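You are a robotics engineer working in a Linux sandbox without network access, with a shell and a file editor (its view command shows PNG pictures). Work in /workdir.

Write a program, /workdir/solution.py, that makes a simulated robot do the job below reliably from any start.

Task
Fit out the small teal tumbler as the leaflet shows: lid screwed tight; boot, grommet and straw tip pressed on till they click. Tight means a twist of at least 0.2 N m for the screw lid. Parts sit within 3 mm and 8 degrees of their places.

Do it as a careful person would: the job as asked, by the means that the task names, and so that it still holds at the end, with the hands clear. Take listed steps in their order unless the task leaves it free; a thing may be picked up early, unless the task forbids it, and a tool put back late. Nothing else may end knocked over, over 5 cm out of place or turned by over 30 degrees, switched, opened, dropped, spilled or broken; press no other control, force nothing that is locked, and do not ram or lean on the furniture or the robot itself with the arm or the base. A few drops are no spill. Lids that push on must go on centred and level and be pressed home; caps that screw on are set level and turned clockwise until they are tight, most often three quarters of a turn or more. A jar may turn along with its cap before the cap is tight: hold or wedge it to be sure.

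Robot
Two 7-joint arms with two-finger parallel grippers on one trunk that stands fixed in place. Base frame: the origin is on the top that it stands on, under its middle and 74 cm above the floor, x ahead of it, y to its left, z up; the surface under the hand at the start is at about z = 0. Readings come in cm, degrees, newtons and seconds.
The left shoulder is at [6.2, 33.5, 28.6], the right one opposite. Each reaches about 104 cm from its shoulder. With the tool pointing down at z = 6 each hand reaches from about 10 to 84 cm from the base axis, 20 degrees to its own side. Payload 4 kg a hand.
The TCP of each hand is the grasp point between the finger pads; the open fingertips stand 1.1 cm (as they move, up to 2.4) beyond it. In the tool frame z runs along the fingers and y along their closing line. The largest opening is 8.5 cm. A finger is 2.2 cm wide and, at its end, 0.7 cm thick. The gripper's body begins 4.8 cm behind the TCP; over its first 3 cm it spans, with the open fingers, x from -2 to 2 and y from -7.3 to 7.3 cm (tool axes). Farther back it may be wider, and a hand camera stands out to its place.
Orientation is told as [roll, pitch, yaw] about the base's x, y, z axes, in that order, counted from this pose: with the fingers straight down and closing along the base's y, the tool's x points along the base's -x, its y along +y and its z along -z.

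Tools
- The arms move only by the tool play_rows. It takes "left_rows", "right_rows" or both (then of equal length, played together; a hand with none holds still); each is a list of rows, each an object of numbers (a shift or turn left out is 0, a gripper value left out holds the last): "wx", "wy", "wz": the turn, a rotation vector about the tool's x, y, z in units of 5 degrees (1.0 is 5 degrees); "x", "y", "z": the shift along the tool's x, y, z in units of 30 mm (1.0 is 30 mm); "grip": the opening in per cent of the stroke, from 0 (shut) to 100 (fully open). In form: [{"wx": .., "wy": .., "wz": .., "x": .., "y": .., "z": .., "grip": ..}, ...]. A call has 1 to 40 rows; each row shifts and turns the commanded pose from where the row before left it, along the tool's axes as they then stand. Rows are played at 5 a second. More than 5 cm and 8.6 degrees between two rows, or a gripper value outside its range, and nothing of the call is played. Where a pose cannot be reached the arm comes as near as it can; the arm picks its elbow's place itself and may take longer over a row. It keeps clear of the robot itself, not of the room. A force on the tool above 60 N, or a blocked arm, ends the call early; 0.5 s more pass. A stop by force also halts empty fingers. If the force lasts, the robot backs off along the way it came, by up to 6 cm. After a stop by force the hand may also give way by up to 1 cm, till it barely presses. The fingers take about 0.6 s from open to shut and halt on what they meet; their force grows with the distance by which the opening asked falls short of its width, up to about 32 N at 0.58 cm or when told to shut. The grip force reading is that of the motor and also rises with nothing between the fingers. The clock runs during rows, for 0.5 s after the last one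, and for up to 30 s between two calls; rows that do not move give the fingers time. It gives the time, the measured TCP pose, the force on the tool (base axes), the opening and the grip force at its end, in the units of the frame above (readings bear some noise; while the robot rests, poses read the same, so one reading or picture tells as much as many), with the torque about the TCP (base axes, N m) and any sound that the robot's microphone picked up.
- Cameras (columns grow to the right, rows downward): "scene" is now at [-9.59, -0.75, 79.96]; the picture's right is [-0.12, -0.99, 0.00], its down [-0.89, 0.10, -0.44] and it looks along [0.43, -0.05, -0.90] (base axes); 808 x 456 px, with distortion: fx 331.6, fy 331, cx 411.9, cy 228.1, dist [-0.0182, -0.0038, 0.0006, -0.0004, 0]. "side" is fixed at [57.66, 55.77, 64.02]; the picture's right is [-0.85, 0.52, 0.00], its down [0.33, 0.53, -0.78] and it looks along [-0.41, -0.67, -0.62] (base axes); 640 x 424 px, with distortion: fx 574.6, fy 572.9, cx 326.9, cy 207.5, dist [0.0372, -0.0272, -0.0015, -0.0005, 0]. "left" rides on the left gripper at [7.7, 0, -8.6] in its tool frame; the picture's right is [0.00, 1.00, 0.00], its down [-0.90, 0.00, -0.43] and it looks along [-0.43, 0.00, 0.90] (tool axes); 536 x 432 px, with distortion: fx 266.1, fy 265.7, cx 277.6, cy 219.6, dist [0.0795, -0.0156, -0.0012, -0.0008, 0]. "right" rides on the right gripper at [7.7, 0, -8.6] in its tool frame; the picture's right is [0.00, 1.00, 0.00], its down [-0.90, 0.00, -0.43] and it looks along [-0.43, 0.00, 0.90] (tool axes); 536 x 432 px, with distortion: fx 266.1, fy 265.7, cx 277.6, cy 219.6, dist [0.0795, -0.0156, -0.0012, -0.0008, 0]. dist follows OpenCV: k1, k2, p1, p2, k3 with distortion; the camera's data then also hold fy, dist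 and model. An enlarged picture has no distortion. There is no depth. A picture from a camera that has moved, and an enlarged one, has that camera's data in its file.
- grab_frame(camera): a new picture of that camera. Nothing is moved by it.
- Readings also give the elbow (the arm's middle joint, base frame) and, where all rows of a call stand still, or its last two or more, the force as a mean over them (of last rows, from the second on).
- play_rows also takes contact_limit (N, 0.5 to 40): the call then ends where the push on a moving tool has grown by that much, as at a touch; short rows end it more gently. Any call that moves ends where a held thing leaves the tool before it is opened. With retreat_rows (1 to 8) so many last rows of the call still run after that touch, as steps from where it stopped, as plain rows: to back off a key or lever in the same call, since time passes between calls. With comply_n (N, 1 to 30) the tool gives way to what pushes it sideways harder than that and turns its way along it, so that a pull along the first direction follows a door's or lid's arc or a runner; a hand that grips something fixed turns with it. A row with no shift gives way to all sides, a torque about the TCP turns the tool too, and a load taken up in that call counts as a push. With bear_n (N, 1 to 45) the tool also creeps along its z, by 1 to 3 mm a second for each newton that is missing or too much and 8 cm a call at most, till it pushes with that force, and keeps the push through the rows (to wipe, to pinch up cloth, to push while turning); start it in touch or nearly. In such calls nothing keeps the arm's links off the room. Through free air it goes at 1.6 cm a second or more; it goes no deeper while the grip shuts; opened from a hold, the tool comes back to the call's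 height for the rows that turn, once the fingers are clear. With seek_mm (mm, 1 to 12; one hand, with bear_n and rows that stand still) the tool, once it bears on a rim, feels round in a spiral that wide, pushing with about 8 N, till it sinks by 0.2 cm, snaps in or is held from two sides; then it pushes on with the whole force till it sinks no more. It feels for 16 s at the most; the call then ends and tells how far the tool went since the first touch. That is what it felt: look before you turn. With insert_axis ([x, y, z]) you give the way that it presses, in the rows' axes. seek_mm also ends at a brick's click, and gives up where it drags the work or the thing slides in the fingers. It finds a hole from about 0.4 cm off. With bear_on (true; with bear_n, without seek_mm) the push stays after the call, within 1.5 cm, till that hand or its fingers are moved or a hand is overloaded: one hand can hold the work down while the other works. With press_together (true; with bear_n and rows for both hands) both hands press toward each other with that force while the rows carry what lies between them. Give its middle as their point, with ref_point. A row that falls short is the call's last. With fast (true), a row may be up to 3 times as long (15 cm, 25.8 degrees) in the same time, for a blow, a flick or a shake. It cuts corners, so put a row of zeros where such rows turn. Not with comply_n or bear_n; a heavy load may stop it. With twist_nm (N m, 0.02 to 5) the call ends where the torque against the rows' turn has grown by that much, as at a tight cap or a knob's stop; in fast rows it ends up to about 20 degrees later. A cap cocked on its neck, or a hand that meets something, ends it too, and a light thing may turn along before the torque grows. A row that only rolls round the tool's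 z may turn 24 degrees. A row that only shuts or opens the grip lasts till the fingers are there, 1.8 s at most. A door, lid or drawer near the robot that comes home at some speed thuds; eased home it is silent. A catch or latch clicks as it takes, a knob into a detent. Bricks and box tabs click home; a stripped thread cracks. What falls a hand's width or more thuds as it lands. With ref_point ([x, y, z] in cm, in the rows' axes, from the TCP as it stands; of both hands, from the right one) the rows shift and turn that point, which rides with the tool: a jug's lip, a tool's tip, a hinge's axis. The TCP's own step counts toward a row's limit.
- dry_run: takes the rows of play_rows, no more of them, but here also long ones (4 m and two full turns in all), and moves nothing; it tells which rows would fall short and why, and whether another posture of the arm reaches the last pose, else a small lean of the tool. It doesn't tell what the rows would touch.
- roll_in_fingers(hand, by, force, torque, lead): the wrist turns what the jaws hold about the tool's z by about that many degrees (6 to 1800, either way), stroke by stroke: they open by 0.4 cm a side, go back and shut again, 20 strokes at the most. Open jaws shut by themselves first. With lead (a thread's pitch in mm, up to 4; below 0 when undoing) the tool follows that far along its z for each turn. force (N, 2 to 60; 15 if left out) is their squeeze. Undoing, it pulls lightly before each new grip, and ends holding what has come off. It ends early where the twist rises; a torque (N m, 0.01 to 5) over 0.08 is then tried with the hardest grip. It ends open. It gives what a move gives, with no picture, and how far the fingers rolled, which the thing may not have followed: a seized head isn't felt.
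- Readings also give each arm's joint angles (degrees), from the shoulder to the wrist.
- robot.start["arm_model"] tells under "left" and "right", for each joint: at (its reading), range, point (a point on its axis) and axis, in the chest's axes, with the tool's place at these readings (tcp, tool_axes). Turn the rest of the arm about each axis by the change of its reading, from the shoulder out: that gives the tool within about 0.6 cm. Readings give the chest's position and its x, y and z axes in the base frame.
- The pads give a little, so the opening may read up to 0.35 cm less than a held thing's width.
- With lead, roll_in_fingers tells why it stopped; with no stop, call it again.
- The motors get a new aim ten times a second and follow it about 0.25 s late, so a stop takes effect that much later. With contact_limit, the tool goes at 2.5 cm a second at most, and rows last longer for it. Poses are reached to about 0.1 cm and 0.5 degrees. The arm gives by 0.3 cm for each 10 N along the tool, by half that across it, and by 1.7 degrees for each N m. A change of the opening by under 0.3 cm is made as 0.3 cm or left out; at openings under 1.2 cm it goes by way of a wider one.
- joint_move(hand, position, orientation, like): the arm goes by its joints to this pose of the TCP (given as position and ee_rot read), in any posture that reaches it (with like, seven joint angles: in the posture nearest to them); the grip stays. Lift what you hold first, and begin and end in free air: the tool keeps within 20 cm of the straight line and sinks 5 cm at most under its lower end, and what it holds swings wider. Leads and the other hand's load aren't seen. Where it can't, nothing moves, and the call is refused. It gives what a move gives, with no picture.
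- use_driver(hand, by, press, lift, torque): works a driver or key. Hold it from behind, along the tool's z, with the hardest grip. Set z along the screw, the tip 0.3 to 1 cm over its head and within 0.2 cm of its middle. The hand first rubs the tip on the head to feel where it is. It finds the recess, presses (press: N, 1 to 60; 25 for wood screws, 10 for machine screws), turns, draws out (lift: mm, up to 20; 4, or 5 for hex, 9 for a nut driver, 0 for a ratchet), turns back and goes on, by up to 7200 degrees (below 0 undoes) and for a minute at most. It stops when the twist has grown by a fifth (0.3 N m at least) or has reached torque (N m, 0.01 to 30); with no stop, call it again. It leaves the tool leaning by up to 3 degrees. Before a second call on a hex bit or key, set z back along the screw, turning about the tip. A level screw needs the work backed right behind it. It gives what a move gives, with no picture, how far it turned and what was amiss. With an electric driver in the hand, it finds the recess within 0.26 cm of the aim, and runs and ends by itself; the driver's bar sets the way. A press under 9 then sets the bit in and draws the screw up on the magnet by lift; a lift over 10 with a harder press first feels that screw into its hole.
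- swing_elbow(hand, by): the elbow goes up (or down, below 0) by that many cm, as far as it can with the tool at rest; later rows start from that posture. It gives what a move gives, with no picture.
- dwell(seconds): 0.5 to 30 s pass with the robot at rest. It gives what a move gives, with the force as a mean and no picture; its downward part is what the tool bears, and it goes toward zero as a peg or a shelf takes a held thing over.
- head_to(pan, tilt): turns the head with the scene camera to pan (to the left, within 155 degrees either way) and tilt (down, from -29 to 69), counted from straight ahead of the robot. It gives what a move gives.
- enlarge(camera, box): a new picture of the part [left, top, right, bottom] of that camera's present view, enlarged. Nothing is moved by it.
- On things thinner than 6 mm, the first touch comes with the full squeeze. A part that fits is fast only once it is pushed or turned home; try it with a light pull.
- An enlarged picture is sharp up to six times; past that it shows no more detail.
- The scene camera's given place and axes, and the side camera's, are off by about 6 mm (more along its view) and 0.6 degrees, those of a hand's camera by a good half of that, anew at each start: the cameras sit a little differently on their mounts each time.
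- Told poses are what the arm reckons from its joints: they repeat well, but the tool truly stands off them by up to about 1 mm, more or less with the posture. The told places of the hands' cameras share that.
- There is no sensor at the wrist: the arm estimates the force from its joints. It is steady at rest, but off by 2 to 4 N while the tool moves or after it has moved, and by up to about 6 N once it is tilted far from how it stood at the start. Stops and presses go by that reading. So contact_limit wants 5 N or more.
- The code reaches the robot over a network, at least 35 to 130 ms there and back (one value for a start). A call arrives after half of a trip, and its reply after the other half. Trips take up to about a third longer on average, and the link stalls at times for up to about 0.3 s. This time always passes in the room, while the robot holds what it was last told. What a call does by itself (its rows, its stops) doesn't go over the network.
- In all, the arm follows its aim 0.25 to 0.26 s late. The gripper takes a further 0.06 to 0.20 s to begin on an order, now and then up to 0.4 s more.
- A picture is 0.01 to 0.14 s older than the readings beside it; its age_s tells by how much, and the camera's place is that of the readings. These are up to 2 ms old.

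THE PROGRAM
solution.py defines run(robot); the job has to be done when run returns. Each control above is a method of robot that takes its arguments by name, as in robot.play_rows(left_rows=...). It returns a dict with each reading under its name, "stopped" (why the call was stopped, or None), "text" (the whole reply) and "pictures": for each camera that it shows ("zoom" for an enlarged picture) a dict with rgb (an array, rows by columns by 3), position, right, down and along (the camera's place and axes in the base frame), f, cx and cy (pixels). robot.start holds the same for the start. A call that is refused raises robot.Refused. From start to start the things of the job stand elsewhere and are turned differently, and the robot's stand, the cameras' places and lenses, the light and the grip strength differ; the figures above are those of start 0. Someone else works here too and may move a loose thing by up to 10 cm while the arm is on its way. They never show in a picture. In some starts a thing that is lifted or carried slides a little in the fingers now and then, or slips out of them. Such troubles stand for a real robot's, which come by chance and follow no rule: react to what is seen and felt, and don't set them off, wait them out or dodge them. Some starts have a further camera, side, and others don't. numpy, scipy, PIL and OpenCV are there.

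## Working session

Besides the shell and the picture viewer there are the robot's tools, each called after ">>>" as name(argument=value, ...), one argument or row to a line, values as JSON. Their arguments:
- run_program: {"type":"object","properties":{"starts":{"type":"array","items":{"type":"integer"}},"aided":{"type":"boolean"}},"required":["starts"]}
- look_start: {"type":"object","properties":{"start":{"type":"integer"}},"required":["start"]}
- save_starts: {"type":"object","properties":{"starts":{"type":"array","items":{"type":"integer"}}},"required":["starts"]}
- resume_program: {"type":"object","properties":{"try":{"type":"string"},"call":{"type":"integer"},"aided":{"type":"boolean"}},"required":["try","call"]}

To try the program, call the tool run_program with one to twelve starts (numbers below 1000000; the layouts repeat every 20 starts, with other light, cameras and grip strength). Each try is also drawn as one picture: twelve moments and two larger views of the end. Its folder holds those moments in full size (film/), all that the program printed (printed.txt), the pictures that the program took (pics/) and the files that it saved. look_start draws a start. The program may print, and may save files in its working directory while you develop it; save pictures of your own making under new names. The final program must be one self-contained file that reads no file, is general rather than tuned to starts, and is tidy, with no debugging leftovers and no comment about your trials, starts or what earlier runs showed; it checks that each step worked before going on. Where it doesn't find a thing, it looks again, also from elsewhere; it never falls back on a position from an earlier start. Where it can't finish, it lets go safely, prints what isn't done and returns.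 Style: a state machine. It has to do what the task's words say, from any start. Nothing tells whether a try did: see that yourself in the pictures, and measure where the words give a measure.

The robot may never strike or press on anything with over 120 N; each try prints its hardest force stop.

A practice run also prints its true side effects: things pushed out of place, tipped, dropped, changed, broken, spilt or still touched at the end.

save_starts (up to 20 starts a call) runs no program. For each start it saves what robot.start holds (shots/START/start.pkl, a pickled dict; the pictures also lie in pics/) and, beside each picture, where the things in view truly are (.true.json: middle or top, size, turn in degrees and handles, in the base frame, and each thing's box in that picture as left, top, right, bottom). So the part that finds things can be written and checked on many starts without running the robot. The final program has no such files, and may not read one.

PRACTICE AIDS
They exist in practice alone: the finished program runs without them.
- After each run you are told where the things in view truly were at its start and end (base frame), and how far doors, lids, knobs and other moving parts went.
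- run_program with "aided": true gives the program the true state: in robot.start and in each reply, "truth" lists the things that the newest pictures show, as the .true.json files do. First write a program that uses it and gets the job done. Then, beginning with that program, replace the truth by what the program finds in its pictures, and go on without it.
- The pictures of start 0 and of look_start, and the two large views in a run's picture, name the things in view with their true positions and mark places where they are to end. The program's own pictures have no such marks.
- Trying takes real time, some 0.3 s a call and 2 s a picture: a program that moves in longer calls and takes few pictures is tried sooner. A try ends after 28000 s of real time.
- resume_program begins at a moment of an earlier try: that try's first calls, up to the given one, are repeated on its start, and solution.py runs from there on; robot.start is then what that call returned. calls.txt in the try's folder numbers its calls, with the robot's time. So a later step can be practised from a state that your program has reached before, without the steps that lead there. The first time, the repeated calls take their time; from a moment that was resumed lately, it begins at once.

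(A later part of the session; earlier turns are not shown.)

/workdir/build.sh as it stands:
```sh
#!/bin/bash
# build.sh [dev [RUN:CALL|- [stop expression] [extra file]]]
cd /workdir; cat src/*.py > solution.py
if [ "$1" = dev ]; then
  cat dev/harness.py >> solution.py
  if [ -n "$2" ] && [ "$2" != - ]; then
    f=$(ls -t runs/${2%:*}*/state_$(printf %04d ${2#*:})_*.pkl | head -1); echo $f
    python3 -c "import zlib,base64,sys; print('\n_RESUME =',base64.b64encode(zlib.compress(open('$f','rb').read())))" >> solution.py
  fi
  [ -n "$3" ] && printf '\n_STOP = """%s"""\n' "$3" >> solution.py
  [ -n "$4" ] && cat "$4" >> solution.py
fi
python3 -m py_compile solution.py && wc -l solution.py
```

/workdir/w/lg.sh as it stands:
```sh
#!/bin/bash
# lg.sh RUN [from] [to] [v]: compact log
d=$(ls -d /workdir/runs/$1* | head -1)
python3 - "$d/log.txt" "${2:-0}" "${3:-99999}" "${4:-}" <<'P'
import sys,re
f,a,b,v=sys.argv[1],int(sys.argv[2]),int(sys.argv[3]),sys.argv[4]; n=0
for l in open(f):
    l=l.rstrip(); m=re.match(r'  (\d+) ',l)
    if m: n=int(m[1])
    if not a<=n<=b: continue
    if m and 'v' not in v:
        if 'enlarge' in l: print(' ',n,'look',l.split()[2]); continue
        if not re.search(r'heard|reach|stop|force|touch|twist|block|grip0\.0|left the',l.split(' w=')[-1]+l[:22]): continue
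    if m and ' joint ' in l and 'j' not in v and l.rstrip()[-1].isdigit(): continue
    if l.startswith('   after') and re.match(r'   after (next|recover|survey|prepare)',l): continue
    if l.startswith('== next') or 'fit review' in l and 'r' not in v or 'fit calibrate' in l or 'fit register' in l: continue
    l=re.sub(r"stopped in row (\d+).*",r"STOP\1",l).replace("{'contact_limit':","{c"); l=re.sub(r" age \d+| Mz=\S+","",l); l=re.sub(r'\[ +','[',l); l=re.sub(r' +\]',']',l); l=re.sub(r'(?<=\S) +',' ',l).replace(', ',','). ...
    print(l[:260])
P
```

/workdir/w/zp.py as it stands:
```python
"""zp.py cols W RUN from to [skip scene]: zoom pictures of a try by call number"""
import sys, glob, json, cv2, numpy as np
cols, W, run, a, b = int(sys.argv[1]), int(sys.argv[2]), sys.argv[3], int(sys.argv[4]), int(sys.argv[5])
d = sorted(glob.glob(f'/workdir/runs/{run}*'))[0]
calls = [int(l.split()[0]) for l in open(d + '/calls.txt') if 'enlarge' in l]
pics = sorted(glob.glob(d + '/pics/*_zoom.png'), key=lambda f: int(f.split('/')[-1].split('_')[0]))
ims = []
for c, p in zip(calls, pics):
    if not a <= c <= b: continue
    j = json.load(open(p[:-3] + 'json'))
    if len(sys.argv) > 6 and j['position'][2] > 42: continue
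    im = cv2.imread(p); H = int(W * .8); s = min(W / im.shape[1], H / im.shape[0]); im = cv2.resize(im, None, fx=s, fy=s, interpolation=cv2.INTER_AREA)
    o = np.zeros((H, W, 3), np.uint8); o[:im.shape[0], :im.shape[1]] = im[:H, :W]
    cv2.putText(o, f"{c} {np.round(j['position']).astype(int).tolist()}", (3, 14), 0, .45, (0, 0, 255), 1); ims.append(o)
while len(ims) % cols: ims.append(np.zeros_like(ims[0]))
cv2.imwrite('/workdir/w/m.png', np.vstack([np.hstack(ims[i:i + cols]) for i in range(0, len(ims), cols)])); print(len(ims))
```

View /workdir/runs/056_start611/film.png

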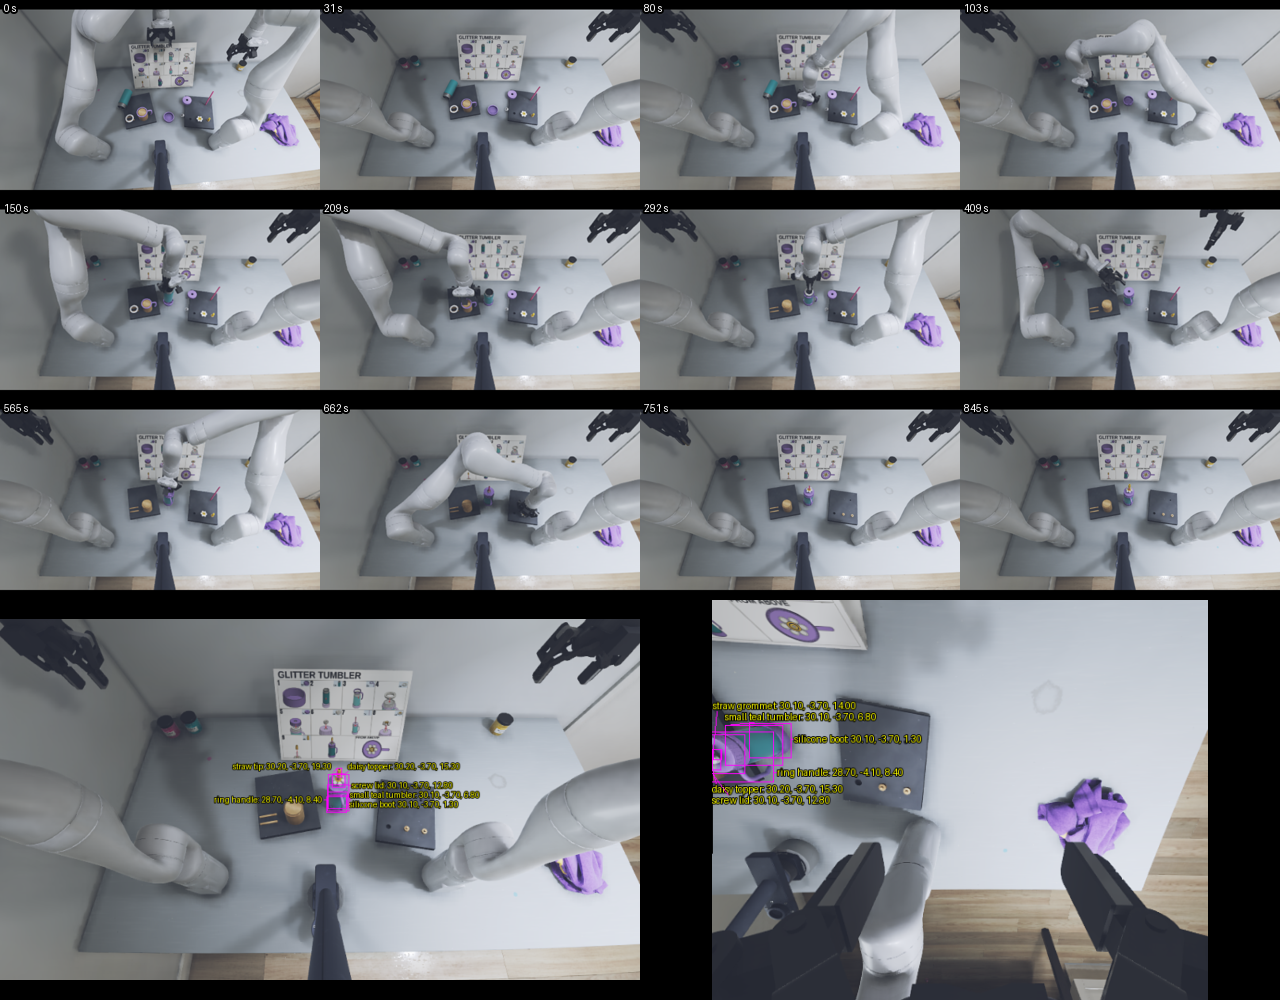

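```bash
cd /workdir; python3 w/zp.py 3 460 056_start611 438 506 s
```

```text
12
```

View /workdir/w/m.png

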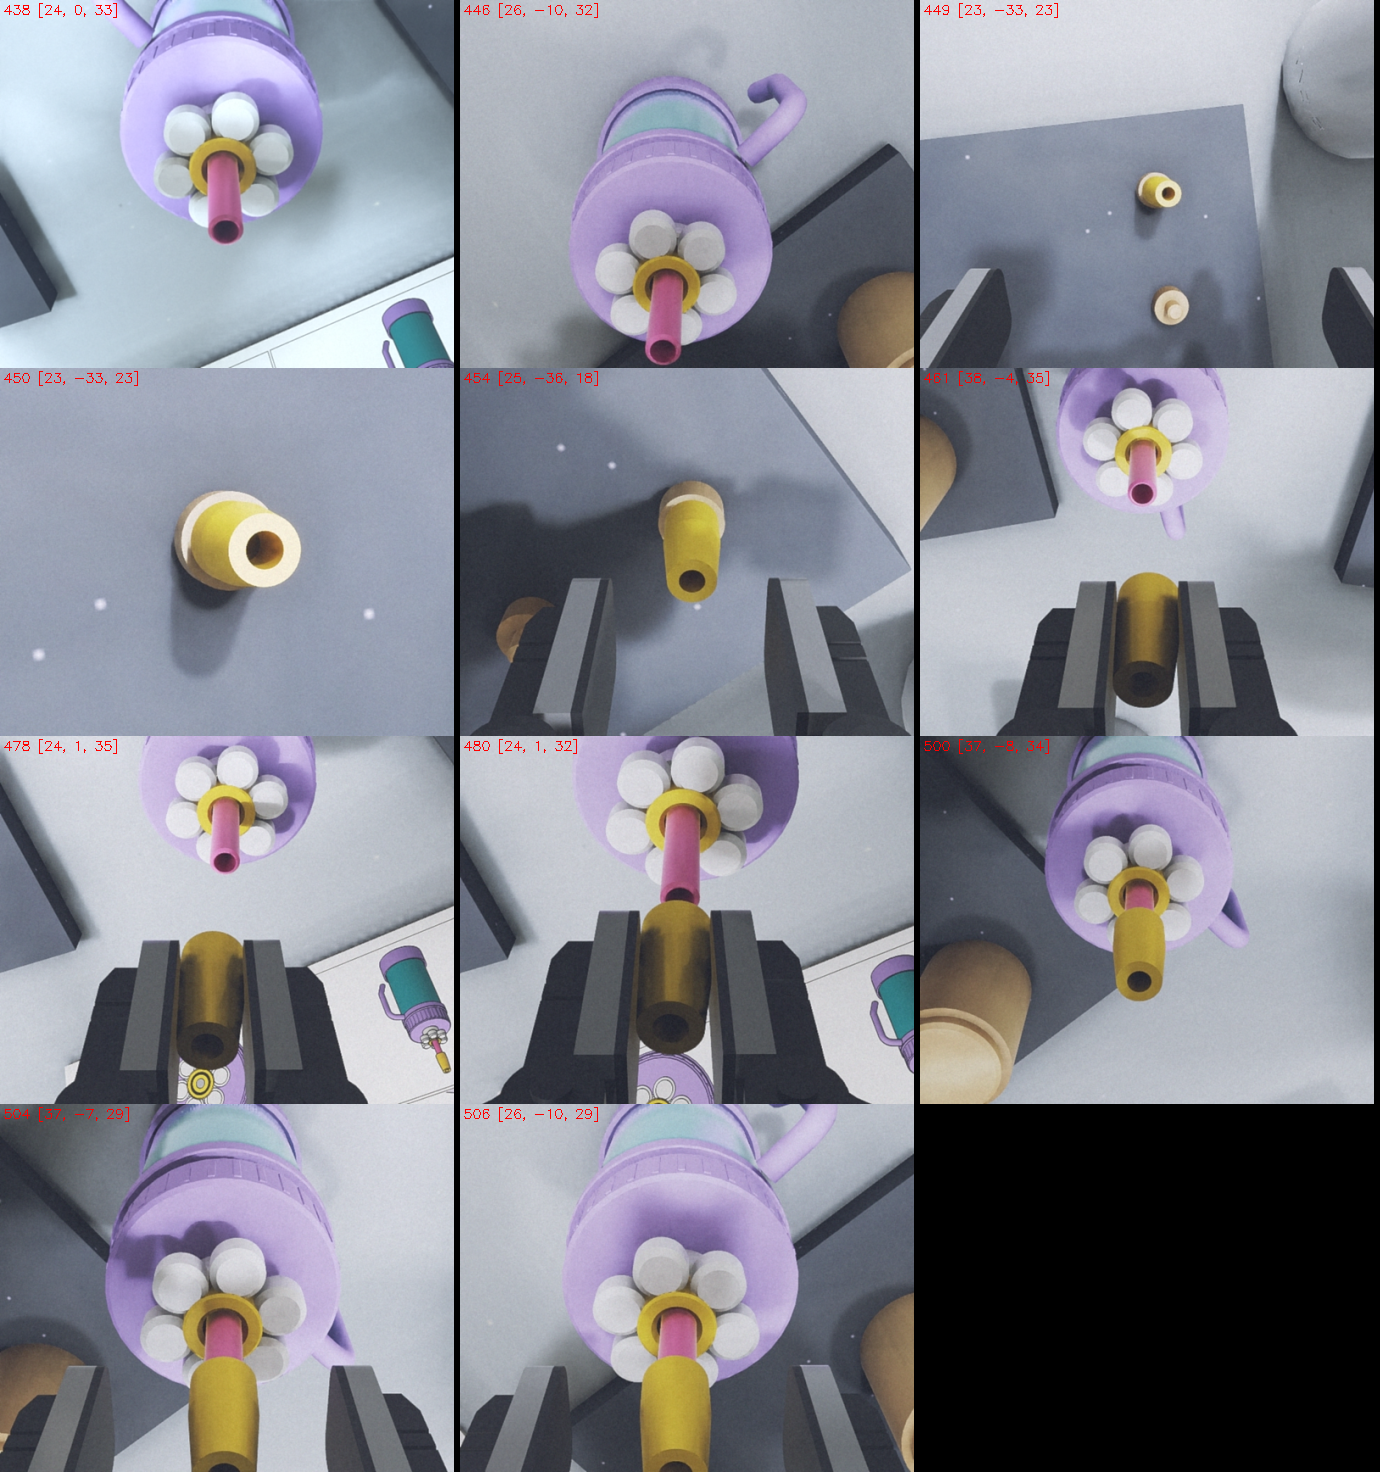

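```bash
cd /workdir; ./build.sh dev
```

```text
2669 solution.py
```

>>> run_program(
  starts=[612,613,614,615,616,617,618,619,623,628,631,635],
  aided=true,
)

```text
start 612: the program ran to its end; ended at 708 s after 431 calls; force stops 0; side effects: none; picture: runs/057_start612/film.png
truly, at the start (base frame, cm): silicone boot middle [24.6, -0.7, 1.3], turned -91.0 degrees; ring handle middle [27.2, 12.4, 5.9], turned -65.0 degrees; seal ring middle [23.4, 21.6, 2.9], turned -65.0 degrees; drinking straw middle [29.2, -25.1, 9.1], turned -116.0 degrees; daisy topper middle [21.3, -16.2, 3.2], turned -116.0 degrees; small teal tumbler middle [35.5, 13.7, 4.6], turned -55.0 degrees; screw lid middle [35.2, -19.8, 2.8], turned -122.0 degrees; straw grommet middle [31.1, -9.8, 0.9], turned 31.0 degrees; straw tip middle [18.8, -21.1, 3.9], turned -116.0 degrees; tumbler leaflet middle [56.8, -0.9, 13.3], turned -91.0 degrees; cup parts board middle [31.1, 18.3, 4.6], turned -65.0 degrees; lid parts board middle [26.7, -18.8, 1.7], turned -116.0 degrees
truly, at the end (base frame, cm): silicone boot middle [25.1, -0.6, 1.3], turned -139.0 degrees; ring handle middle [23.8, -1.2, 8.4], turned -152.0 degrees; seal ring middle [25.1, -0.6, 12.9], turned -95.0 degrees; drinking straw middle [25.1, -0.5, 10.1], turned -114.0 degrees; daisy topper middle [25.1, -0.6, 15.3], turned -153.0 degrees; small teal tumbler middle [25.1, -0.6, 6.8], turned 15.0 degrees; screw lid middle [25.1, -0.6, 12.8], turned 120.0 degrees; straw grommet middle [25.1, -0.6, 14.0], turned 75.0 degrees; straw tip middle [25.1, -0.5, 19.4], turned -67.0 degrees
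[46] tumbler: the tumbler is not seen in the fingers
[431] The tumbler is fitted out.
cpu 93

start 613: the program ran to its end; ended at 730 s after 452 calls; force stops 0; side effects: none; picture: runs/057_start613/film.png
truly, at the start (base frame, cm): silicone boot middle [23.0, -0.5, 1.3], turned -86.0 degrees; ring handle middle [25.4, 15.1, 5.9], turned -98.0 degrees; seal ring middle [27.3, 24.8, 2.9], turned -98.0 degrees; drinking straw middle [29.9, -26.0, 9.1], turned -106.0 degrees; daisy topper middle [20.6, -18.6, 3.2], turned -106.0 degrees; small teal tumbler middle [34.5, 16.4, 4.6], turned 143.0 degrees; screw lid middle [35.3, -20.6, 2.8], turned 114.0 degrees; straw grommet middle [22.1, -13.4, 2.0], turned -106.0 degrees; straw tip middle [19.1, -23.9, 3.9], turned -106.0 degrees; tumbler leaflet middle [55.6, 1.3, 13.3], turned -89.0 degrees; lid parts board middle [26.4, -20.3, 1.7], turned -106.0 degrees; cup parts board middle [31.9, 17.9, 4.6], turned -98.0 degrees
truly, at the end (base frame, cm): silicone boot middle [23.4, -0.6, 1.3], turned -129.0 degrees; ring handle middle [22.0, -1.1, 8.4], turned -164.0 degrees; seal ring middle [23.4, -0.6, 12.9], turned -172.0 degrees; drinking straw middle [23.4, -0.6, 10.1], turned -136.0 degrees; daisy topper middle [23.4, -0.7, 15.3], turned -103.0 degrees; small teal tumbler middle [23.4, -0.6, 6.8], turned -28.0 degrees; screw lid middle [23.4, -0.6, 12.8], turned -3.0 degrees; straw grommet middle [23.4, -0.6, 14.0], turned -106.0 degrees; straw tip middle [23.4, -0.6, 19.4], turned -153.0 degrees
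[452] The tumbler is fitted out.
cpu 87

start 614: the program ran to its end; ended at 747 s after 464 calls; force stops 0; side effects: none; picture: runs/057_start614/film.png
truly, at the start (base frame, cm): silicone boot middle [17.1, 11.8, 1.3], turned -70.0 degrees; ring handle middle [18.1, 27.8, 5.9], turned -90.0 degrees; seal ring middle [18.6, 37.7, 2.9], turned -90.0 degrees; drinking straw middle [26.0, -14.2, 9.1], turned -106.0 degrees; daisy topper middle [16.7, -6.8, 3.2], turned -106.0 degrees; small teal tumbler middle [31.1, 26.4, 4.6], turned -61.0 degrees; screw lid middle [30.0, -8.8, 2.8], turned -33.0 degrees; straw grommet middle [18.2, -1.5, 2.0], turned -106.0 degrees; straw tip middle [15.1, -12.1, 3.9], turned -106.0 degrees; tumbler leaflet middle [50.3, 10.4, 13.3], turned -88.0 degrees; mica tub middle [57.5, 65.0, 3.5], turned -104.0 degrees; lid parts board middle [22.4, -8.5, 1.7], turned -106.0 degrees; mica tub middle [55.5, 73.0, 3.5], turned -106.0 degrees; cup parts board middle [24.1, 31.4, 4.6], turned -90.0 degrees
truly, at the end (base frame, cm): silicone boot middle [17.5, 12.1, 1.3], turned -117.0 degrees; ring handle middle [16.2, 11.3, 8.4], turned -153.0 degrees; seal ring middle [17.5, 12.1, 12.9], turned -77.0 degrees; drinking straw middle [17.4, 12.0, 10.1], turned -32.0 degrees; daisy topper middle [17.5, 12.1, 15.3], turned -32.0 degrees; small teal tumbler middle [17.5, 12.1, 6.8], turned -138.0 degrees; screw lid middle [17.5, 12.1, 12.8], turned -165.0 degrees; straw grommet middle [17.5, 12.1, 14.0], turned -90.0 degrees; straw tip middle [17.5, 12.0, 19.3], turned -66.0 degrees
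[176] lid: it has moved
[464] The tumbler is fitted out.
cpu 96

start 615: the program ran to its end; ended at 799 s after 503 calls; force stops 0; side effects: none; picture: runs/057_start615/film.png
truly, at the start (base frame, cm): silicone boot middle [23.5, 1.7, 1.3], turned -112.0 degrees; ring handle middle [26.7, 14.2, 5.9], turned -82.0 degrees; seal ring middle [25.8, 24.1, 2.9], turned -82.0 degrees; drinking straw middle [33.8, -23.5, 9.1], turned -94.0 degrees; daisy topper middle [23.2, -18.2, 3.2], turned -94.0 degrees; small teal tumbler middle [36.1, 19.7, 4.6], turned 91.0 degrees; screw lid middle [36.2, -11.9, 2.8], turned 176.0 degrees; straw grommet middle [22.9, -5.7, 0.8], turned 177.0 degrees; straw tip middle [22.8, -23.7, 3.9], turned -94.0 degrees; tumbler leaflet middle [56.0, -0.6, 13.3], turned -89.0 degrees; cup parts board middle [32.1, 18.7, 4.6], turned -82.0 degrees; lid parts board middle [29.2, -18.6, 1.7], turned -94.0 degrees; mica tub middle [61.5, -62.0, 3.5], turned -74.0 degrees
truly, at the end (base frame, cm): silicone boot middle [33.2, 2.6, 1.3], turned -126.0 degrees; ring handle middle [31.8, 2.1, 8.4], turned -162.0 degrees; seal ring middle [33.1, 2.5, 12.9], turned -144.0 degrees; drinking straw middle [33.2, 2.6, 10.1], turned -78.0 degrees; daisy topper middle [33.2, 2.6, 15.3], turned -41.0 degrees; small teal tumbler middle [33.2, 2.6, 6.8], turned -162.0 degrees; screw lid middle [33.2, 2.6, 12.8], turned 28.0 degrees; straw grommet middle [33.2, 2.6, 14.0], turned 104.0 degrees; straw tip middle [33.2, 2.6, 19.3], turned -59.0 degrees
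[181] seal: it catches on the way in
[192] seal: it catches on the way in
[502] The tumbler is fitted out.
cpu 90

start 616: the program ran to its end; ended at 737 s after 447 calls; force stops 0; side effects: none; picture: runs/057_start616/film.png
truly, at the start (base frame, cm): silicone boot middle [25.0, -3.6, 1.3], turned -81.0 degrees; ring handle middle [22.5, 20.0, 5.9], turned -117.0 degrees; seal ring middle [27.4, 28.6, 2.9], turned -117.0 degrees; drinking straw middle [33.2, -23.3, 9.1], turned -89.0 degrees; daisy topper middle [22.2, -19.0, 3.2], turned -89.0 degrees; small teal tumbler middle [33.3, 14.3, 4.6], turned -22.0 degrees; screw lid middle [34.2, -11.9, 2.8], turned 17.0 degrees; straw grommet middle [22.1, -13.5, 2.0], turned -89.0 degrees; straw tip middle [22.3, -24.5, 3.9], turned -89.0 degrees; tumbler leaflet middle [56.4, -4.3, 13.3], turned -92.0 degrees; lid parts board middle [28.2, -18.9, 1.7], turned -89.0 degrees; cup parts board middle [29.5, 20.6, 4.6], turned -117.0 degrees; mica tub middle [61.5, -62.0, 3.5], turned -74.0 degrees
truly, at the end (base frame, cm): silicone boot middle [25.0, -3.2, 1.3], turned -121.0 degrees; ring handle middle [23.6, -3.8, 8.4], turned -161.0 degrees; seal ring middle [25.0, -3.3, 12.9], turned -96.0 degrees; drinking straw middle [24.9, -3.3, 10.1], turned -30.0 degrees; daisy topper middle [25.0, -3.2, 15.3], turned -100.0 degrees; small teal tumbler middle [25.0, -3.2, 6.8], turned -10.0 degrees; screw lid middle [25.0, -3.2, 12.8], turned -106.0 degrees; straw grommet middle [25.0, -3.2, 14.0], turned -90.0 degrees; straw tip middle [25.0, -3.2, 19.3], turned -58.0 degrees
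[447] The tumbler is fitted out.
cpu 84

start 617: the program ran to its end; ended at 720 s after 430 calls; force stops 0; side effects: none; picture: runs/057_start617/film.png
truly, at the start (base frame, cm): silicone boot middle [29.3, -2.1, 1.3], turned -122.0 degrees; ring handle middle [27.8, 13.0, 5.9], turned -82.0 degrees; seal ring middle [26.9, 22.9, 2.9], turned -82.0 degrees; drinking straw middle [40.0, -23.5, 9.1], turned -82.0 degrees; daisy topper middle [28.5, -20.6, 3.2], turned -82.0 degrees; small teal tumbler middle [42.6, 11.1, 4.6], turned 29.0 degrees; screw lid middle [35.3, -24.4, 2.8], turned -87.0 degrees; straw grommet middle [27.7, -15.1, 2.0], turned -82.0 degrees; straw tip middle [29.3, -26.0, 3.9], turned -82.0 degrees; tumbler leaflet middle [61.9, 1.8, 13.3], turned -90.0 degrees; cup parts board middle [33.3, 17.5, 4.6], turned -82.0 degrees; mica tub middle [66.5, -62.0, 3.5], turned -74.0 degrees; lid parts board middle [34.4, -19.7, 1.7], turned -82.0 degrees
truly, at the end (base frame, cm): silicone boot middle [29.7, -1.9, 1.3], turned -166.0 degrees; ring handle middle [28.3, -2.3, 8.4], turned -166.0 degrees; seal ring middle [29.7, -1.9, 12.9], turned -97.0 degrees; drinking straw middle [29.8, -2.0, 10.1], turned -61.0 degrees; daisy topper middle [29.7, -1.9, 15.3], turned -104.0 degrees; small teal tumbler middle [29.7, -1.9, 6.8], turned -132.0 degrees; screw lid middle [29.7, -1.9, 12.8], turned -173.0 degrees; straw grommet middle [29.7, -1.9, 14.0], turned -88.0 degrees; straw tip middle [29.7, -1.9, 19.3], turned -60.0 degrees
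[430] The tumbler is fitted out.
cpu 83

start 618: the program ran to its end; ended at 656 s after 414 calls; force stops 0; side effects: none; picture: runs/057_start618/film.png
truly, at the start (base frame, cm): silicone boot middle [30.8, -1.5, 1.3], turned -94.0 degrees; ring handle middle [31.5, 11.0, 5.9], turned -86.0 degrees; seal ring middle [31.3, 20.9, 2.9], turned -86.0 degrees; drinking straw middle [35.6, -28.8, 9.1], turned -105.0 degrees; daisy topper middle [26.2, -21.6, 3.2], turned -105.0 degrees; small teal tumbler middle [41.3, 12.0, 4.6], turned -70.0 degrees; screw lid middle [34.7, -17.6, 2.8], turned 107.0 degrees; straw grommet middle [27.6, -16.3, 2.0], turned -105.0 degrees; straw tip middle [24.7, -26.9, 3.9], turned -105.0 degrees; cup parts board middle [37.2, 15.1, 4.6], turned -86.0 degrees; tumbler leaflet middle [60.8, -6.3, 13.3], turned -91.0 degrees; lid parts board middle [32.0, -23.2, 1.7], turned -105.0 degrees
truly, at the end (base frame, cm): silicone boot middle [31.5, -1.8, 1.3], turned -140.0 degrees; ring handle middle [30.0, -2.2, 8.4], turned -166.0 degrees; seal ring middle [31.5, -1.8, 12.9], turned -163.0 degrees; drinking straw middle [31.4, -1.9, 10.1], turned -122.0 degrees; daisy topper middle [31.5, -1.8, 15.3], turned -106.0 degrees; small teal tumbler middle [31.5, -1.8, 6.8], turned -160.0 degrees; screw lid middle [31.5, -1.8, 12.8], turned -16.0 degrees; straw grommet middle [31.5, -1.8, 14.0], turned -75.0 degrees; straw tip middle [31.5, -1.9, 19.3], turned -115.0 degrees
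[414] The tumbler is fitted out.
cpu 80

start 619: the program ran to its end; ended at 747 s after 484 calls; force stops 0; side effects: none; picture: runs/057_start619/film.png
truly, at the start (base frame, cm): silicone boot middle [25.6, -1.2, 1.3], turned -61.0 degrees; ring handle middle [21.0, 18.7, 5.9], turned -102.0 degrees; seal ring middle [23.6, 28.3, 2.9], turned -102.0 degrees; drinking straw middle [34.3, -23.5, 9.1], turned -89.0 degrees; daisy topper middle [23.2, -19.2, 3.2], turned -89.0 degrees; small teal tumbler middle [33.9, 14.5, 4.6], turned -57.0 degrees; screw lid middle [31.6, -11.9, 2.8], turned 166.0 degrees; straw grommet middle [23.1, -13.7, 2.0], turned -89.0 degrees; straw tip middle [23.3, -24.7, 3.9], turned -89.0 degrees; tumbler leaflet middle [54.3, 1.4, 13.3], turned -84.0 degrees; cup parts board middle [27.6, 21.1, 4.6], turned -102.0 degrees; lid parts board middle [29.2, -19.1, 1.7], turned -89.0 degrees
truly, at the end (base frame, cm): silicone boot middle [25.7, -0.9, 1.3], turned -107.0 degrees; ring handle middle [24.3, -1.3, 8.4], turned -164.0 degrees; seal ring middle [25.7, -0.9, 12.9], turned 170.0 degrees; drinking straw middle [25.7, -0.9, 10.1], turned -104.0 degrees; daisy topper middle [25.6, -0.9, 15.3], turned -104.0 degrees; small teal tumbler middle [25.7, -0.9, 6.8], turned -1.0 degrees; screw lid middle [25.7, -0.9, 12.8], turned 47.0 degrees; straw grommet middle [25.7, -0.9, 14.0], turned -73.0 degrees; straw tip middle [25.6, -0.9, 19.4], turned -133.0 degrees
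[484] The tumbler is fitted out.
cpu 90

start 623: the program ran to its end; ended at 710 s after 438 calls; force stops 0; side effects: none; picture: runs/057_start623/film.png
truly, at the start (base frame, cm): silicone boot middle [18.8, -4.2, 1.3], turned -89.0 degrees; ring handle middle [20.4, 12.2, 5.9], turned -86.0 degrees; seal ring middle [20.2, 22.1, 2.9], turned -86.0 degrees; drinking straw middle [28.6, -28.1, 9.1], turned -106.0 degrees; daisy topper middle [19.2, -20.8, 3.2], turned -106.0 degrees; small teal tumbler middle [35.3, 10.7, 4.6], turned -6.0 degrees; screw lid middle [36.0, -15.6, 2.2], turned -9.0 degrees; straw grommet middle [20.7, -15.5, 2.0], turned -106.0 degrees; straw tip middle [17.7, -26.1, 3.9], turned -106.0 degrees; tumbler leaflet middle [51.0, -2.0, 13.3], turned -92.0 degrees; mica tub middle [56.5, -67.0, 3.5], turned -74.0 degrees; lid parts board middle [25.0, -22.5, 1.7], turned -106.0 degrees; cup parts board middle [26.1, 16.3, 4.6], turned -86.0 degrees
truly, at the end (base frame, cm): silicone boot middle [19.1, -4.3, 1.3], turned -132.0 degrees; ring handle middle [17.7, -4.7, 8.4], turned -165.0 degrees; seal ring middle [19.0, -4.3, 12.9], turned -69.0 degrees; drinking straw middle [19.1, -4.3, 10.1], turned -166.0 degrees; daisy topper middle [19.0, -4.3, 15.3], turned -104.0 degrees; small teal tumbler middle [19.1, -4.3, 6.8], turned -173.0 degrees; screw lid middle [19.1, -4.3, 12.8], turned -77.0 degrees; straw grommet middle [19.1, -4.3, 14.0], turned -89.0 degrees; straw tip middle [19.1, -4.3, 19.3], turned -71.0 degrees
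[438] The tumbler is fitted out.
cpu 85

start 628: the program ran to its end; ended at 726 s after 442 calls; force stops 0; side effects: none; picture: runs/057_start628/film.png
truly, at the start (base frame, cm): silicone boot middle [22.8, 0.7, 1.3], turned -91.0 degrees; ring handle middle [22.0, 18.0, 5.9], turned -97.0 degrees; seal ring middle [23.7, 27.8, 2.9], turned -97.0 degrees; drinking straw middle [31.3, -25.0, 9.1], turned -95.0 degrees; daisy topper middle [20.7, -19.6, 3.2], turned -95.0 degrees; small teal tumbler middle [37.3, 25.8, 4.6], turned -107.0 degrees; screw lid middle [33.7, -20.4, 2.8], turned 173.0 degrees; straw grommet middle [22.6, -9.8, 1.0], turned -62.0 degrees; straw tip middle [20.2, -25.1, 3.9], turned -95.0 degrees; tumbler leaflet middle [53.1, -4.5, 13.3], turned -88.0 degrees; lid parts board middle [26.7, -20.1, 1.7], turned -95.0 degrees; cup parts board middle [28.4, 20.9, 4.6], turned -97.0 degrees; mica tub middle [61.5, -62.0, 3.5], turned -74.0 degrees
truly, at the end (base frame, cm): silicone boot middle [34.4, 1.0, 1.3], turned -154.0 degrees; ring handle middle [33.0, 1.0, 8.4], turned 176.0 degrees; seal ring middle [34.5, 1.0, 12.9], turned 172.0 degrees; drinking straw middle [34.5, 1.0, 10.1], turned -51.0 degrees; daisy topper middle [34.5, 1.0, 15.3], turned -62.0 degrees; small teal tumbler middle [34.4, 1.0, 6.8], turned -5.0 degrees; screw lid middle [34.4, 1.0, 12.8], turned 20.0 degrees; straw grommet middle [34.4, 1.0, 14.0], turned 13.0 degrees; straw tip middle [34.5, 1.0, 19.3], turned -85.0 degrees
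[442] The tumbler is fitted out.
cpu 84

start 631: the program ran to its end; ended at 1035 s after 598 calls; force stops 0; side effects: none; picture: runs/057_start631/film.png
truly, at the start (base frame, cm): silicone boot middle [23.2, -6.4, 1.3], turned -63.0 degrees; ring handle middle [24.9, 8.0, 5.9], turned -79.0 degrees; seal ring middle [23.6, 17.8, 2.9], turned -79.0 degrees; drinking straw middle [30.2, -31.5, 9.1], turned -100.0 degrees; daisy topper middle [20.1, -25.3, 3.2], turned -100.0 degrees; small teal tumbler middle [36.8, 21.1, 4.6], turned -108.0 degrees; screw lid middle [33.9, -19.6, 2.8], turned -175.0 degrees; straw grommet middle [24.1, -15.6, 0.9], turned -32.0 degrees; straw tip middle [19.2, -30.7, 3.9], turned -100.0 degrees; tumbler leaflet middle [56.6, -5.5, 13.3], turned -91.0 degrees; cup parts board middle [30.2, 12.7, 4.6], turned -79.0 degrees; lid parts board middle [26.1, -26.3, 1.7], turned -100.0 degrees; mica tub middle [61.5, -67.0, 3.5], turned -74.0 degrees
truly, at the end (base frame, cm): silicone boot middle [30.1, -3.7, 1.3], turned -124.0 degrees; ring handle middle [28.8, -4.1, 8.4], turned -164.0 degrees; seal ring middle [30.2, -3.8, 12.9], turned -95.0 degrees; drinking straw middle [30.1, -3.7, 10.1], turned -8.0 degrees; daisy topper middle [30.1, -3.8, 15.3], turned -103.0 degrees; small teal tumbler middle [30.1, -3.7, 6.8], turned -92.0 degrees; screw lid middle [30.1, -3.7, 12.8], turned 48.0 degrees; straw grommet middle [30.1, -3.7, 14.0], turned -73.0 degrees; straw tip middle [30.1, -3.7, 19.3], turned -52.0 degrees
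[302] grommet: the left arm was stopped: stopped (left hand): the held thing left the tool; the commanded pose is now the measured one
[323] grommet: it is not where it was seen
[598] The tumbler is fitted out.
cpu 165

start 635: the program ran to its end; ended at 803 s after 493 calls; force stops 0; side effects: none; picture: runs/057_start635/film.png
truly, at the start (base frame, cm): silicone boot middle [23.5, 1.7, 1.3], turned -112.0 degrees; ring handle middle [26.7, 14.2, 5.9], turned -82.0 degrees; seal ring middle [25.8, 24.1, 2.9], turned -82.0 degrees; drinking straw middle [33.8, -23.5, 9.1], turned -94.0 degrees; daisy topper middle [23.2, -18.2, 3.2], turned -94.0 degrees; small teal tumbler middle [36.2, 19.7, 4.6], turned 91.0 degrees; screw lid middle [36.2, -11.9, 2.8], turned 176.0 degrees; straw grommet middle [22.9, -5.7, 0.8], turned 177.0 degrees; straw tip middle [22.8, -23.7, 3.9], turned -94.0 degrees; tumbler leaflet middle [56.0, -0.6, 13.3], turned -89.0 degrees; lid parts board middle [29.1, -18.7, 1.7], turned -94.0 degrees; cup parts board middle [32.2, 18.7, 4.6], turned -82.0 degrees; mica tub middle [61.5, -62.0, 3.5], turned -75.0 degrees
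truly, at the end (base frame, cm): silicone boot middle [32.9, 2.0, 1.3], turned -126.0 degrees; ring handle middle [31.4, 1.8, 8.4], turned -167.0 degrees; seal ring middle [32.8, 2.0, 12.9], turned -118.0 degrees; drinking straw middle [32.9, 2.0, 10.1], turned -109.0 degrees; daisy topper middle [32.8, 2.0, 15.3], turned -109.0 degrees; small teal tumbler middle [32.9, 2.0, 6.8], turned -167.0 degrees; screw lid middle [32.9, 2.0, 12.8], turned 68.0 degrees; straw grommet middle [32.9, 2.0, 14.0], turned -45.0 degrees; straw tip middle [32.8, 2.0, 19.4], turned -33.0 degrees
[492] The tumbler is fitted out.
cpu 90
```

```bash
cd /workdir; bash w/lg.sh 057_start631 283 440 vj | cut -c1-200 | grep -v "fit \|survey 0\|enlarge" | awk '/== (pick|line_up|insert|hand_over|lay_down|sweep)/{p=1} /== (survey|search|inspect|check|recover)/{p=0; print} p||/!!|look_for [0-9]/' | head -75; echo; bash w/lg.sh 057_start612 34 60 | cut -c1-200 | head -24
```

```text
     look_for 0.80 grommet at [24.18 -15.58 1.01] err [0.08 0.02 0.11] tilt 51.0/51
     look_for 0.80 grommet at [24.15 -15.6 0.95] err [0.05 0. 0.05] tilt 50.8/51
== pick grommet [285]
  286 r joint t=481.5 p=[38.64,-26.03,19.97] r=[7.7,3.1,-167.4] F=[-0.1,0.5,-0.3] w=8.53 T[24.1,-15.6,0.9]/51 T[30.0,-3.7,6.8]/0
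  287 r joint t=483.8 p=[39.82,-38.89,33.51] r=[6.3,0.2,-178.9] F=[-1.1,-0.1,0.8] w=8.53 T[24.1,-15.6,0.9]/51 T[30.0,-3.7,6.8]/0
  288 r joint t=486.0 p=[34.01,-44.93,47.02] r=[-0.1,0.1,180.0] F=[0.5,0.5,-2.1] w=8.53 T[24.1,-15.6,0.9]/51 T[30.0,-3.7,6.8]/0
  289 l grip3.3 t=487.2 p=[34.01,44.96,46.96] r=[0.1,0.1,179.9] F=[0.0,0.0,-0.2] w=3.27 T[24.1,-15.6,0.9]/51 T[30.0,-3.7,6.8]/0
  290 l joint t=490.1 p=[43.04,36.05,42.7] r=[4.0,3.5,156.8] F=[1.1,1.0,-0.7] w=3.27 T[24.1,-15.6,0.9]/51 T[30.0,-3.7,6.8]/0
  291 l joint t=492.6 p=[47.75,19.27,34.82] r=[5.8,2.0,132.9] F=[-1.3,1.1,1.2] w=3.27 T[24.1,-15.6,0.9]/51 T[30.0,-3.7,6.8]/0
  292 l joint t=495.0 p=[41.56,-0.86,24.48] r=[4.6,-2.8,106.9] F=[0.6,0.7,-0.2] w=3.27 T[24.1,-15.6,0.9]/51 T[30.0,-3.7,6.8]/0
  293 l joint t=497.5 p=[24.1,-15.62,13.1] r=[0.1,-9.3,78.4] F=[-0.5,0.7,-0.2] w=3.27 T[24.1,-15.6,0.9]/51 T[30.0,-3.7,6.8]/0
  294 l joint t=498.8 p=[24.12,-15.59,6.04] r=[0.2,-9.3,78.4] F=[-0.1,0.6,-1.3] w=3.27 T[24.1,-15.6,0.9]/51 T[30.0,-3.7,6.8]/0
  296 l n2 t=500.0 p=[24.17,-15.79,6.12] r=[0.1,-8.7,78.4] F=[-1.1,1.9,-0.4] w=3.27 T[24.1,-15.6,0.9]/51 T[30.0,-3.7,6.8]/0
  297 l n7 t=502.0 p=[24.24,-15.36,3.24] r=[0.1,-8.7,78.4] F=[-0.7,-0.2,0.3] w=3.27 T[24.1,-15.6,0.9]/51 T[30.0,-3.7,6.8]/0 {c 7}
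  298 l grip0.0 t=503.0 p=[24.24,-15.37,3.25] r=[0.1,-8.7,78.4] F=[-0.8,0.6,-0.7] w=1.35 T[24.2,-15.7,0.9]/52 T[30.0,-3.7,6.8]/0
  299 l n10 t=505.6 p=[24.21,-13.9,7.29] r=[0.1,-8.7,78.4] F=[0.6,1.0,-0.6] w=1.35 T[24.2,-14.2,5.0]/52 T[30.0,-3.7,6.8]/0 {c 15}
   after pick cpu 1.0: grommet at [24.1 -14.36 4.99] err [-0.1 -0.16 -0.01] tilt 51.5/52
== hand_over grommet [299]
   after hand_over cpu 0.3: grommet at [24.24 -14.35 4.99] err [0.04 -0.15 -0.01] tilt 51.0/52
== lay_down grommet [300]
  301 l joint t=509.9 p=[22.98,-1.87,31.67] r=[-22.5,0.8,96.2] F=[-1.1,1.1,-0.3] w=1.35 T[24.0,-2.4,29.6]/69 T[30.0,-3.7,6.8]/0
  302 l joint t=512.9 p=[28.36,29.22,6.87] r=[-0.4,-53.5,164.5] F=[-0.3,0.1,-1.2] w=0.0 T[27.7,29.1,1.1]/90 T[30.0,-3.7,6.8]/0 stopped (left hand): the held thing left the tool; the commanded pose is 
   after lay_down cpu 1.2: grommet at [27.13 29.71 4.93] err [-0.57 0.61 3.83] tilt 6.2/90
!! grommet: the left arm was stopped: stopped (left hand): the held thing left the tool; the commanded pose is now the measured one
== recover grommet [302]
== survey grommet [305]
== inspect grommet [315]
     look_for 0.36 grommet at [26.81 -0.01 1.34] err [-0.89 -29.11 0.24] tilt 120.7/90
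     look_for 0.16 grommet at [27.64 -0.13 3.2] err [-0.06 -29.23 2.1] tilt 57.7/90
     look_for 0.55 grommet at [20.91 5.4 1.09] err [-6.79 -23.7 -0.01] tilt 88.4/90
     look_for 0.35 grommet at [21.28 3.75 3.19] err [-6.42 -25.35 2.09] tilt 88.4/90
!! grommet: it is not where it was seen
== recover grommet [323]
== survey grommet [325]
== search grommet [336]
     look_for 0.78 grommet at [27.74 28.77 1.04] err [0.04 -0.33 -0.06] tilt 90.0/90
     look_for 0.62 grommet at [27.73 28.78 1.02] err [0.03 -0.32 -0.08] tilt 89.5/90
== inspect grommet [341]
     look_for 0.77 grommet at [27.63 28.81 1.01] err [-0.07 -0.29 -0.09] tilt 90.7/90
     look_for 0.83 grommet at [27.61 28.81 1.05] err [-0.09 -0.29 -0.05] tilt 90.2/90
== pick grommet [345]
  346 l joint t=625.4 p=[37.68,42.72,26.4] r=[-3.2,-8.5,114.7] F=[1.5,1.2,-0.1] w=8.47 T[27.7,29.1,1.1]/90 T[30.0,-3.7,6.8]/0
  347 l joint t=627.9 p=[34.0,44.9,47.05] r=[0.0,0.0,-180.0] F=[-1.2,-0.3,-1.3] w=8.47 T[27.7,29.1,1.1]/90 T[30.0,-3.7,6.8]/0
  348 r grip3.3 t=629.3 p=[33.97,-44.96,46.99] r=[0.0,-0.1,-180.0] F=[1.6,1.2,-0.4] w=3.35 T[27.7,29.1,1.1]/90 T[30.0,-3.7,6.8]/0
  349 r joint t=632.2 p=[43.79,-30.13,41.03] r=[-6.0,3.8,173.6] F=[-0.5,0.6,-1.3] w=3.35 T[27.7,29.1,1.1]/90 T[30.0,-3.7,6.8]/0
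  350 r joint t=635.0 p=[41.98,-6.79,33.65] r=[-13.5,-2.2,168.4] F=[0.7,0.7,-1.5] w=3.35 T[27.7,29.1,1.1]/90 T[30.0,-3.7,6.8]/0
  351 r joint t=637.7 p=[41.38,12.11,22.71] r=[-8.8,-10.8,162.1] F=[0.9,0.4,-1.5] w=3.35 T[27.7,29.1,1.1]/90 T[30.0,-3.7,6.8]/0
  352 r joint t=640.3 p=[27.34,28.9,6.01] r=[0.2,0.3,162.2] F=[-0.8,0.5,-0.9] w=3.35 T[27.7,29.1,1.1]/90 T[30.0,-3.7,6.8]/0
  354 r n2 t=641.5 p=[27.41,29.13,6.07] r=[0.2,0.2,162.2] F=[0.1,-1.3,-0.1] w=3.35 T[27.7,29.1,1.1]/90 T[30.0,-3.7,6.8]/0
  355 r n7 t=643.5 p=[27.41,29.13,3.17] r=[0.2,0.2,162.2] F=[1.1,-1.6,-0.3] w=3.35 T[27.7,29.1,1.1]/90 T[30.0,-3.7,6.8]/0 {c 7}
  356 r grip0.0 t=644.8 p=[27.4,29.13,3.17] r=[0.2,0.2,162.2] F=[0.9,-1.3,-0.6] w=1.35 T[27.6,29.0,1.1]/90 T[30.0,-3.7,6.8]/0
  357 r n9 t=647.2 p=[27.46,29.14,7.18] r=[0.2,0.2,162.2] F=[0.9,1.6,-0.4] w=1.35 T[27.7,29.1,5.1]/90 T[30.0,-3.7,6.8]/0 {c 15}
   after pick cpu 0.7: grommet at [27.77 29.07 5.11] err [0.07 -0.03 0.01] tilt 90.0/90
== hand_over grommet [357]
   after hand_over cpu 0.1: grommet at [27.8 29.06 5.11] err [0.1 0.06 0.01] tilt 91.2/90
== lay_down grommet [358]
  359 r joint t=649.9 p=[33.46,16.85,17.25] r=[1.5,-23.2,150.4] F=[0.8,0.2,-0.5] w=1.35 T[33.0,17.1,15.2]/67 T[30.0,-3.7,6.8]/0
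  360 r joint t=652.1 p=[39.24,4.93,12.45] r=[-4.8,-42.9,128.9] F=[1.0,0.5,0.9] w=1.35 T[38.6,5.9,10.7]/47 T[30.0,-3.7,6.8]/0
  361 r joint t=654.5 p=[39.86,-13.22,6.7] r=[-0.2,-42.0,90.1] F=[-0.9,1.7,0.6] w=1.35 T[39.8,-12.1,5.0]/48 T[30.0,-3.7,6.8]/0
  362 r n18 t=658.8 p=[39.92,-13.34,2.66] r=[-0.3,-41.9,90.2] F=[1.9,0.7,2.6] w=1.35 T[39.9,-12.2,0.9]/48 T[30.0,-3.7,6.8]/0 {c 6.0} STOP18
  363 r n2 t=660.1 p=[39.93,-13.32,2.66] r=[-0.3,-41.9,90.2] F=[2.4,0.6,2.2] w=1.35 T[39.9,-12.2,0.9]/48 T[30.0,-3.7,6.8]/0 {c 6.0} STOP2
  364 r grip3.3 t=661.1 p=[39.93,-13.32,2.65] r=[-0.3,-41.9,90.2] F=[2.2,0.9,1.6] w=3.35 T[39.9,-12.1,0.9]/51 T[30.0,-3.7,6.8]/0
  365 r n5 t=662.7 p=[39.93,-16.69,6.34] r=[-0.3,-41.9,90.2] F=[0.8,2.1,0.6] w=3.35 T[39.9,-12.1,0.9]/51 T[30.0,-3.7,6.8]/0
   after lay_down cpu 0.4: grommet at [39.97 -12.19 0.89] err [0.07 -0.09 -0.01] tilt 49.1/51
== inspect grommet [365]
     look_for 0.80 grommet at [39.76 -12.31 0.9] err [-0.14 -0.21 0.] tilt 51.4/51
     look_for 0.89 grommet at [39.75 -12.3 0.93] err [-0.15 -0.2 0.03] tilt 51.4/51
== pick grommet [373]
  374 r joint t=683.7 p=[46.72,-25.82,22.92] r=[2.6,1.3,-63.4] F=[0.6,-0.7,-0.9] w=8.53 T[39.9,-12.1,0.9]/51 T[30.0,-3.7,6.8]/0
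  375 r joint t=686.3 p=[43.18,-39.01,36.27] r=[1.5,3.3,-123.5] F=[0.1,1.3,0.1] w=8.53 T[39.9,-12.1,0.9]/51 T[30.0,-3.7,6.8]/0
  376 r joint t=689.0 p=[33.97,-44.95,46.99] r=[-0.1,0.1,-179.8] F=[1.4,1.3,0.3] w=8.53 T[39.9,-12.1,0.9]/51 T[30.0,-3.7,6.8]/0
  377 l grip3.3 t=690.4 p=[34.0,44.91,47.02] r=[0.0,-0.1,180.0] F=[-1.3,-0.3,-1.1] w=3.33 T[39.9,-12.1,0.9]/51 T[30.0,-3.7,6.8]/0
  378 l joint t=693.1 p=[45.8,29.28,33.17] r=[7.5,14.7,143.3] F=[-1.2,0.4,0.4] w=3.33 T[39.9,-12.1,0.9]/51 T[30.0,-3.7,6.8]/0
  379 l joint t=695.6 p=[42.2,9.9,18.1] r=[6.2,22.6,113.9] F=[-0.7,0.0,0.3] w=3.33 T[39.9,-12.1,0.9]/51 T[30.0,-3.7,6.8]/0
  380 l joint t=698.3 p=[39.75,-10.33,5.55] r=[-0.2,21.3,89.1] F=[0.1,1.0,0.0] w=3.33 T[39.9,-12.1,0.9]/51 T[30.0,-3.7,6.8]/0

  34 look left
     fit look_for:boot score 0.78 shown 1.00 step [-0.24 0.14 -0.06] [-0.19 0.05 -0.03]
     look_for 0.77 boot at [24.67 -0.68 1.22] err [0.07 0.02 -0.08] tilt 0.2/0
     fit settled:boot score 0.77 shown 1.00 step [0. -0. -0.] [-0. 0. -0.]
   after inspect cpu 2.1: boot at [24.66 -0.66 1.27] err [0.06 0.04 -0.03] tilt 0.0/0
== inspect tumbler [34]
  38 look left
     fit look_for:tumbler score 0.74 shown 1.00 step [-0.21 0.07 -0.11] [-0.05 0.07 -0.22]
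     look_for 0.72 tumbler at [35.5 13.73 4.61] err [0. 0.03 0.01] tilt 89.6/90
     fit settled:tumbler score 0.74 shown 1.00 step [-0. 0. -0.] [-0. 0. 0.05]
   after inspect cpu 2.6: tumbler at [35.48 13.72 4.69] err [-0.02 0.02 0.09] tilt 90.0/90
== pick tumbler [38]
  41 look left
     fit pick:tumbler score 0.65 shown 1.00 step [0.02 0.02 -0.01] [-0.01 0.01 0.29]
  44 l grip0.0 t=75.8 p=[35.77,13.95,5.62] r=[0.0,-0.3,38.8] F=[0.0,-0.8,2.1] w=5.68 T[35.5,13.7,4.6]/90
   after pick cpu 0.9: tumbler at [36.6 12.72 8.64] err [-0. 0.02 0.04] tilt 90.1/90
== hand_over tumbler [45]
  46 look left
     fit see_hold score 0.39 shown 1.00 step [-0.05 -0.02 0.] [-0. -0.48 0.02]
     fit see_hold score 0.41 shown 1.00 step [-0.06 -0. 0.06] [-0.03 -0.46 0.03]
     fit see_hold score 0.28 shown 1.00 step [-0.58 0.09 0.64] [0.66 -16.55 -1.05]
     fit see_hold score 0.24 shown 0.70 step [0.77 -0.17 0.93] [-1.16 17.03 -2.87]
     fit see_hold score 0.14 shown 1.00 step [-1.08 -0.19 0.98] [-0.19 -15.74 5.17]
     fit see_hold score 0.21 shown 0.62 step [-0.12 -0.04 0.41] [-7.32 -1.09 14.2]
```

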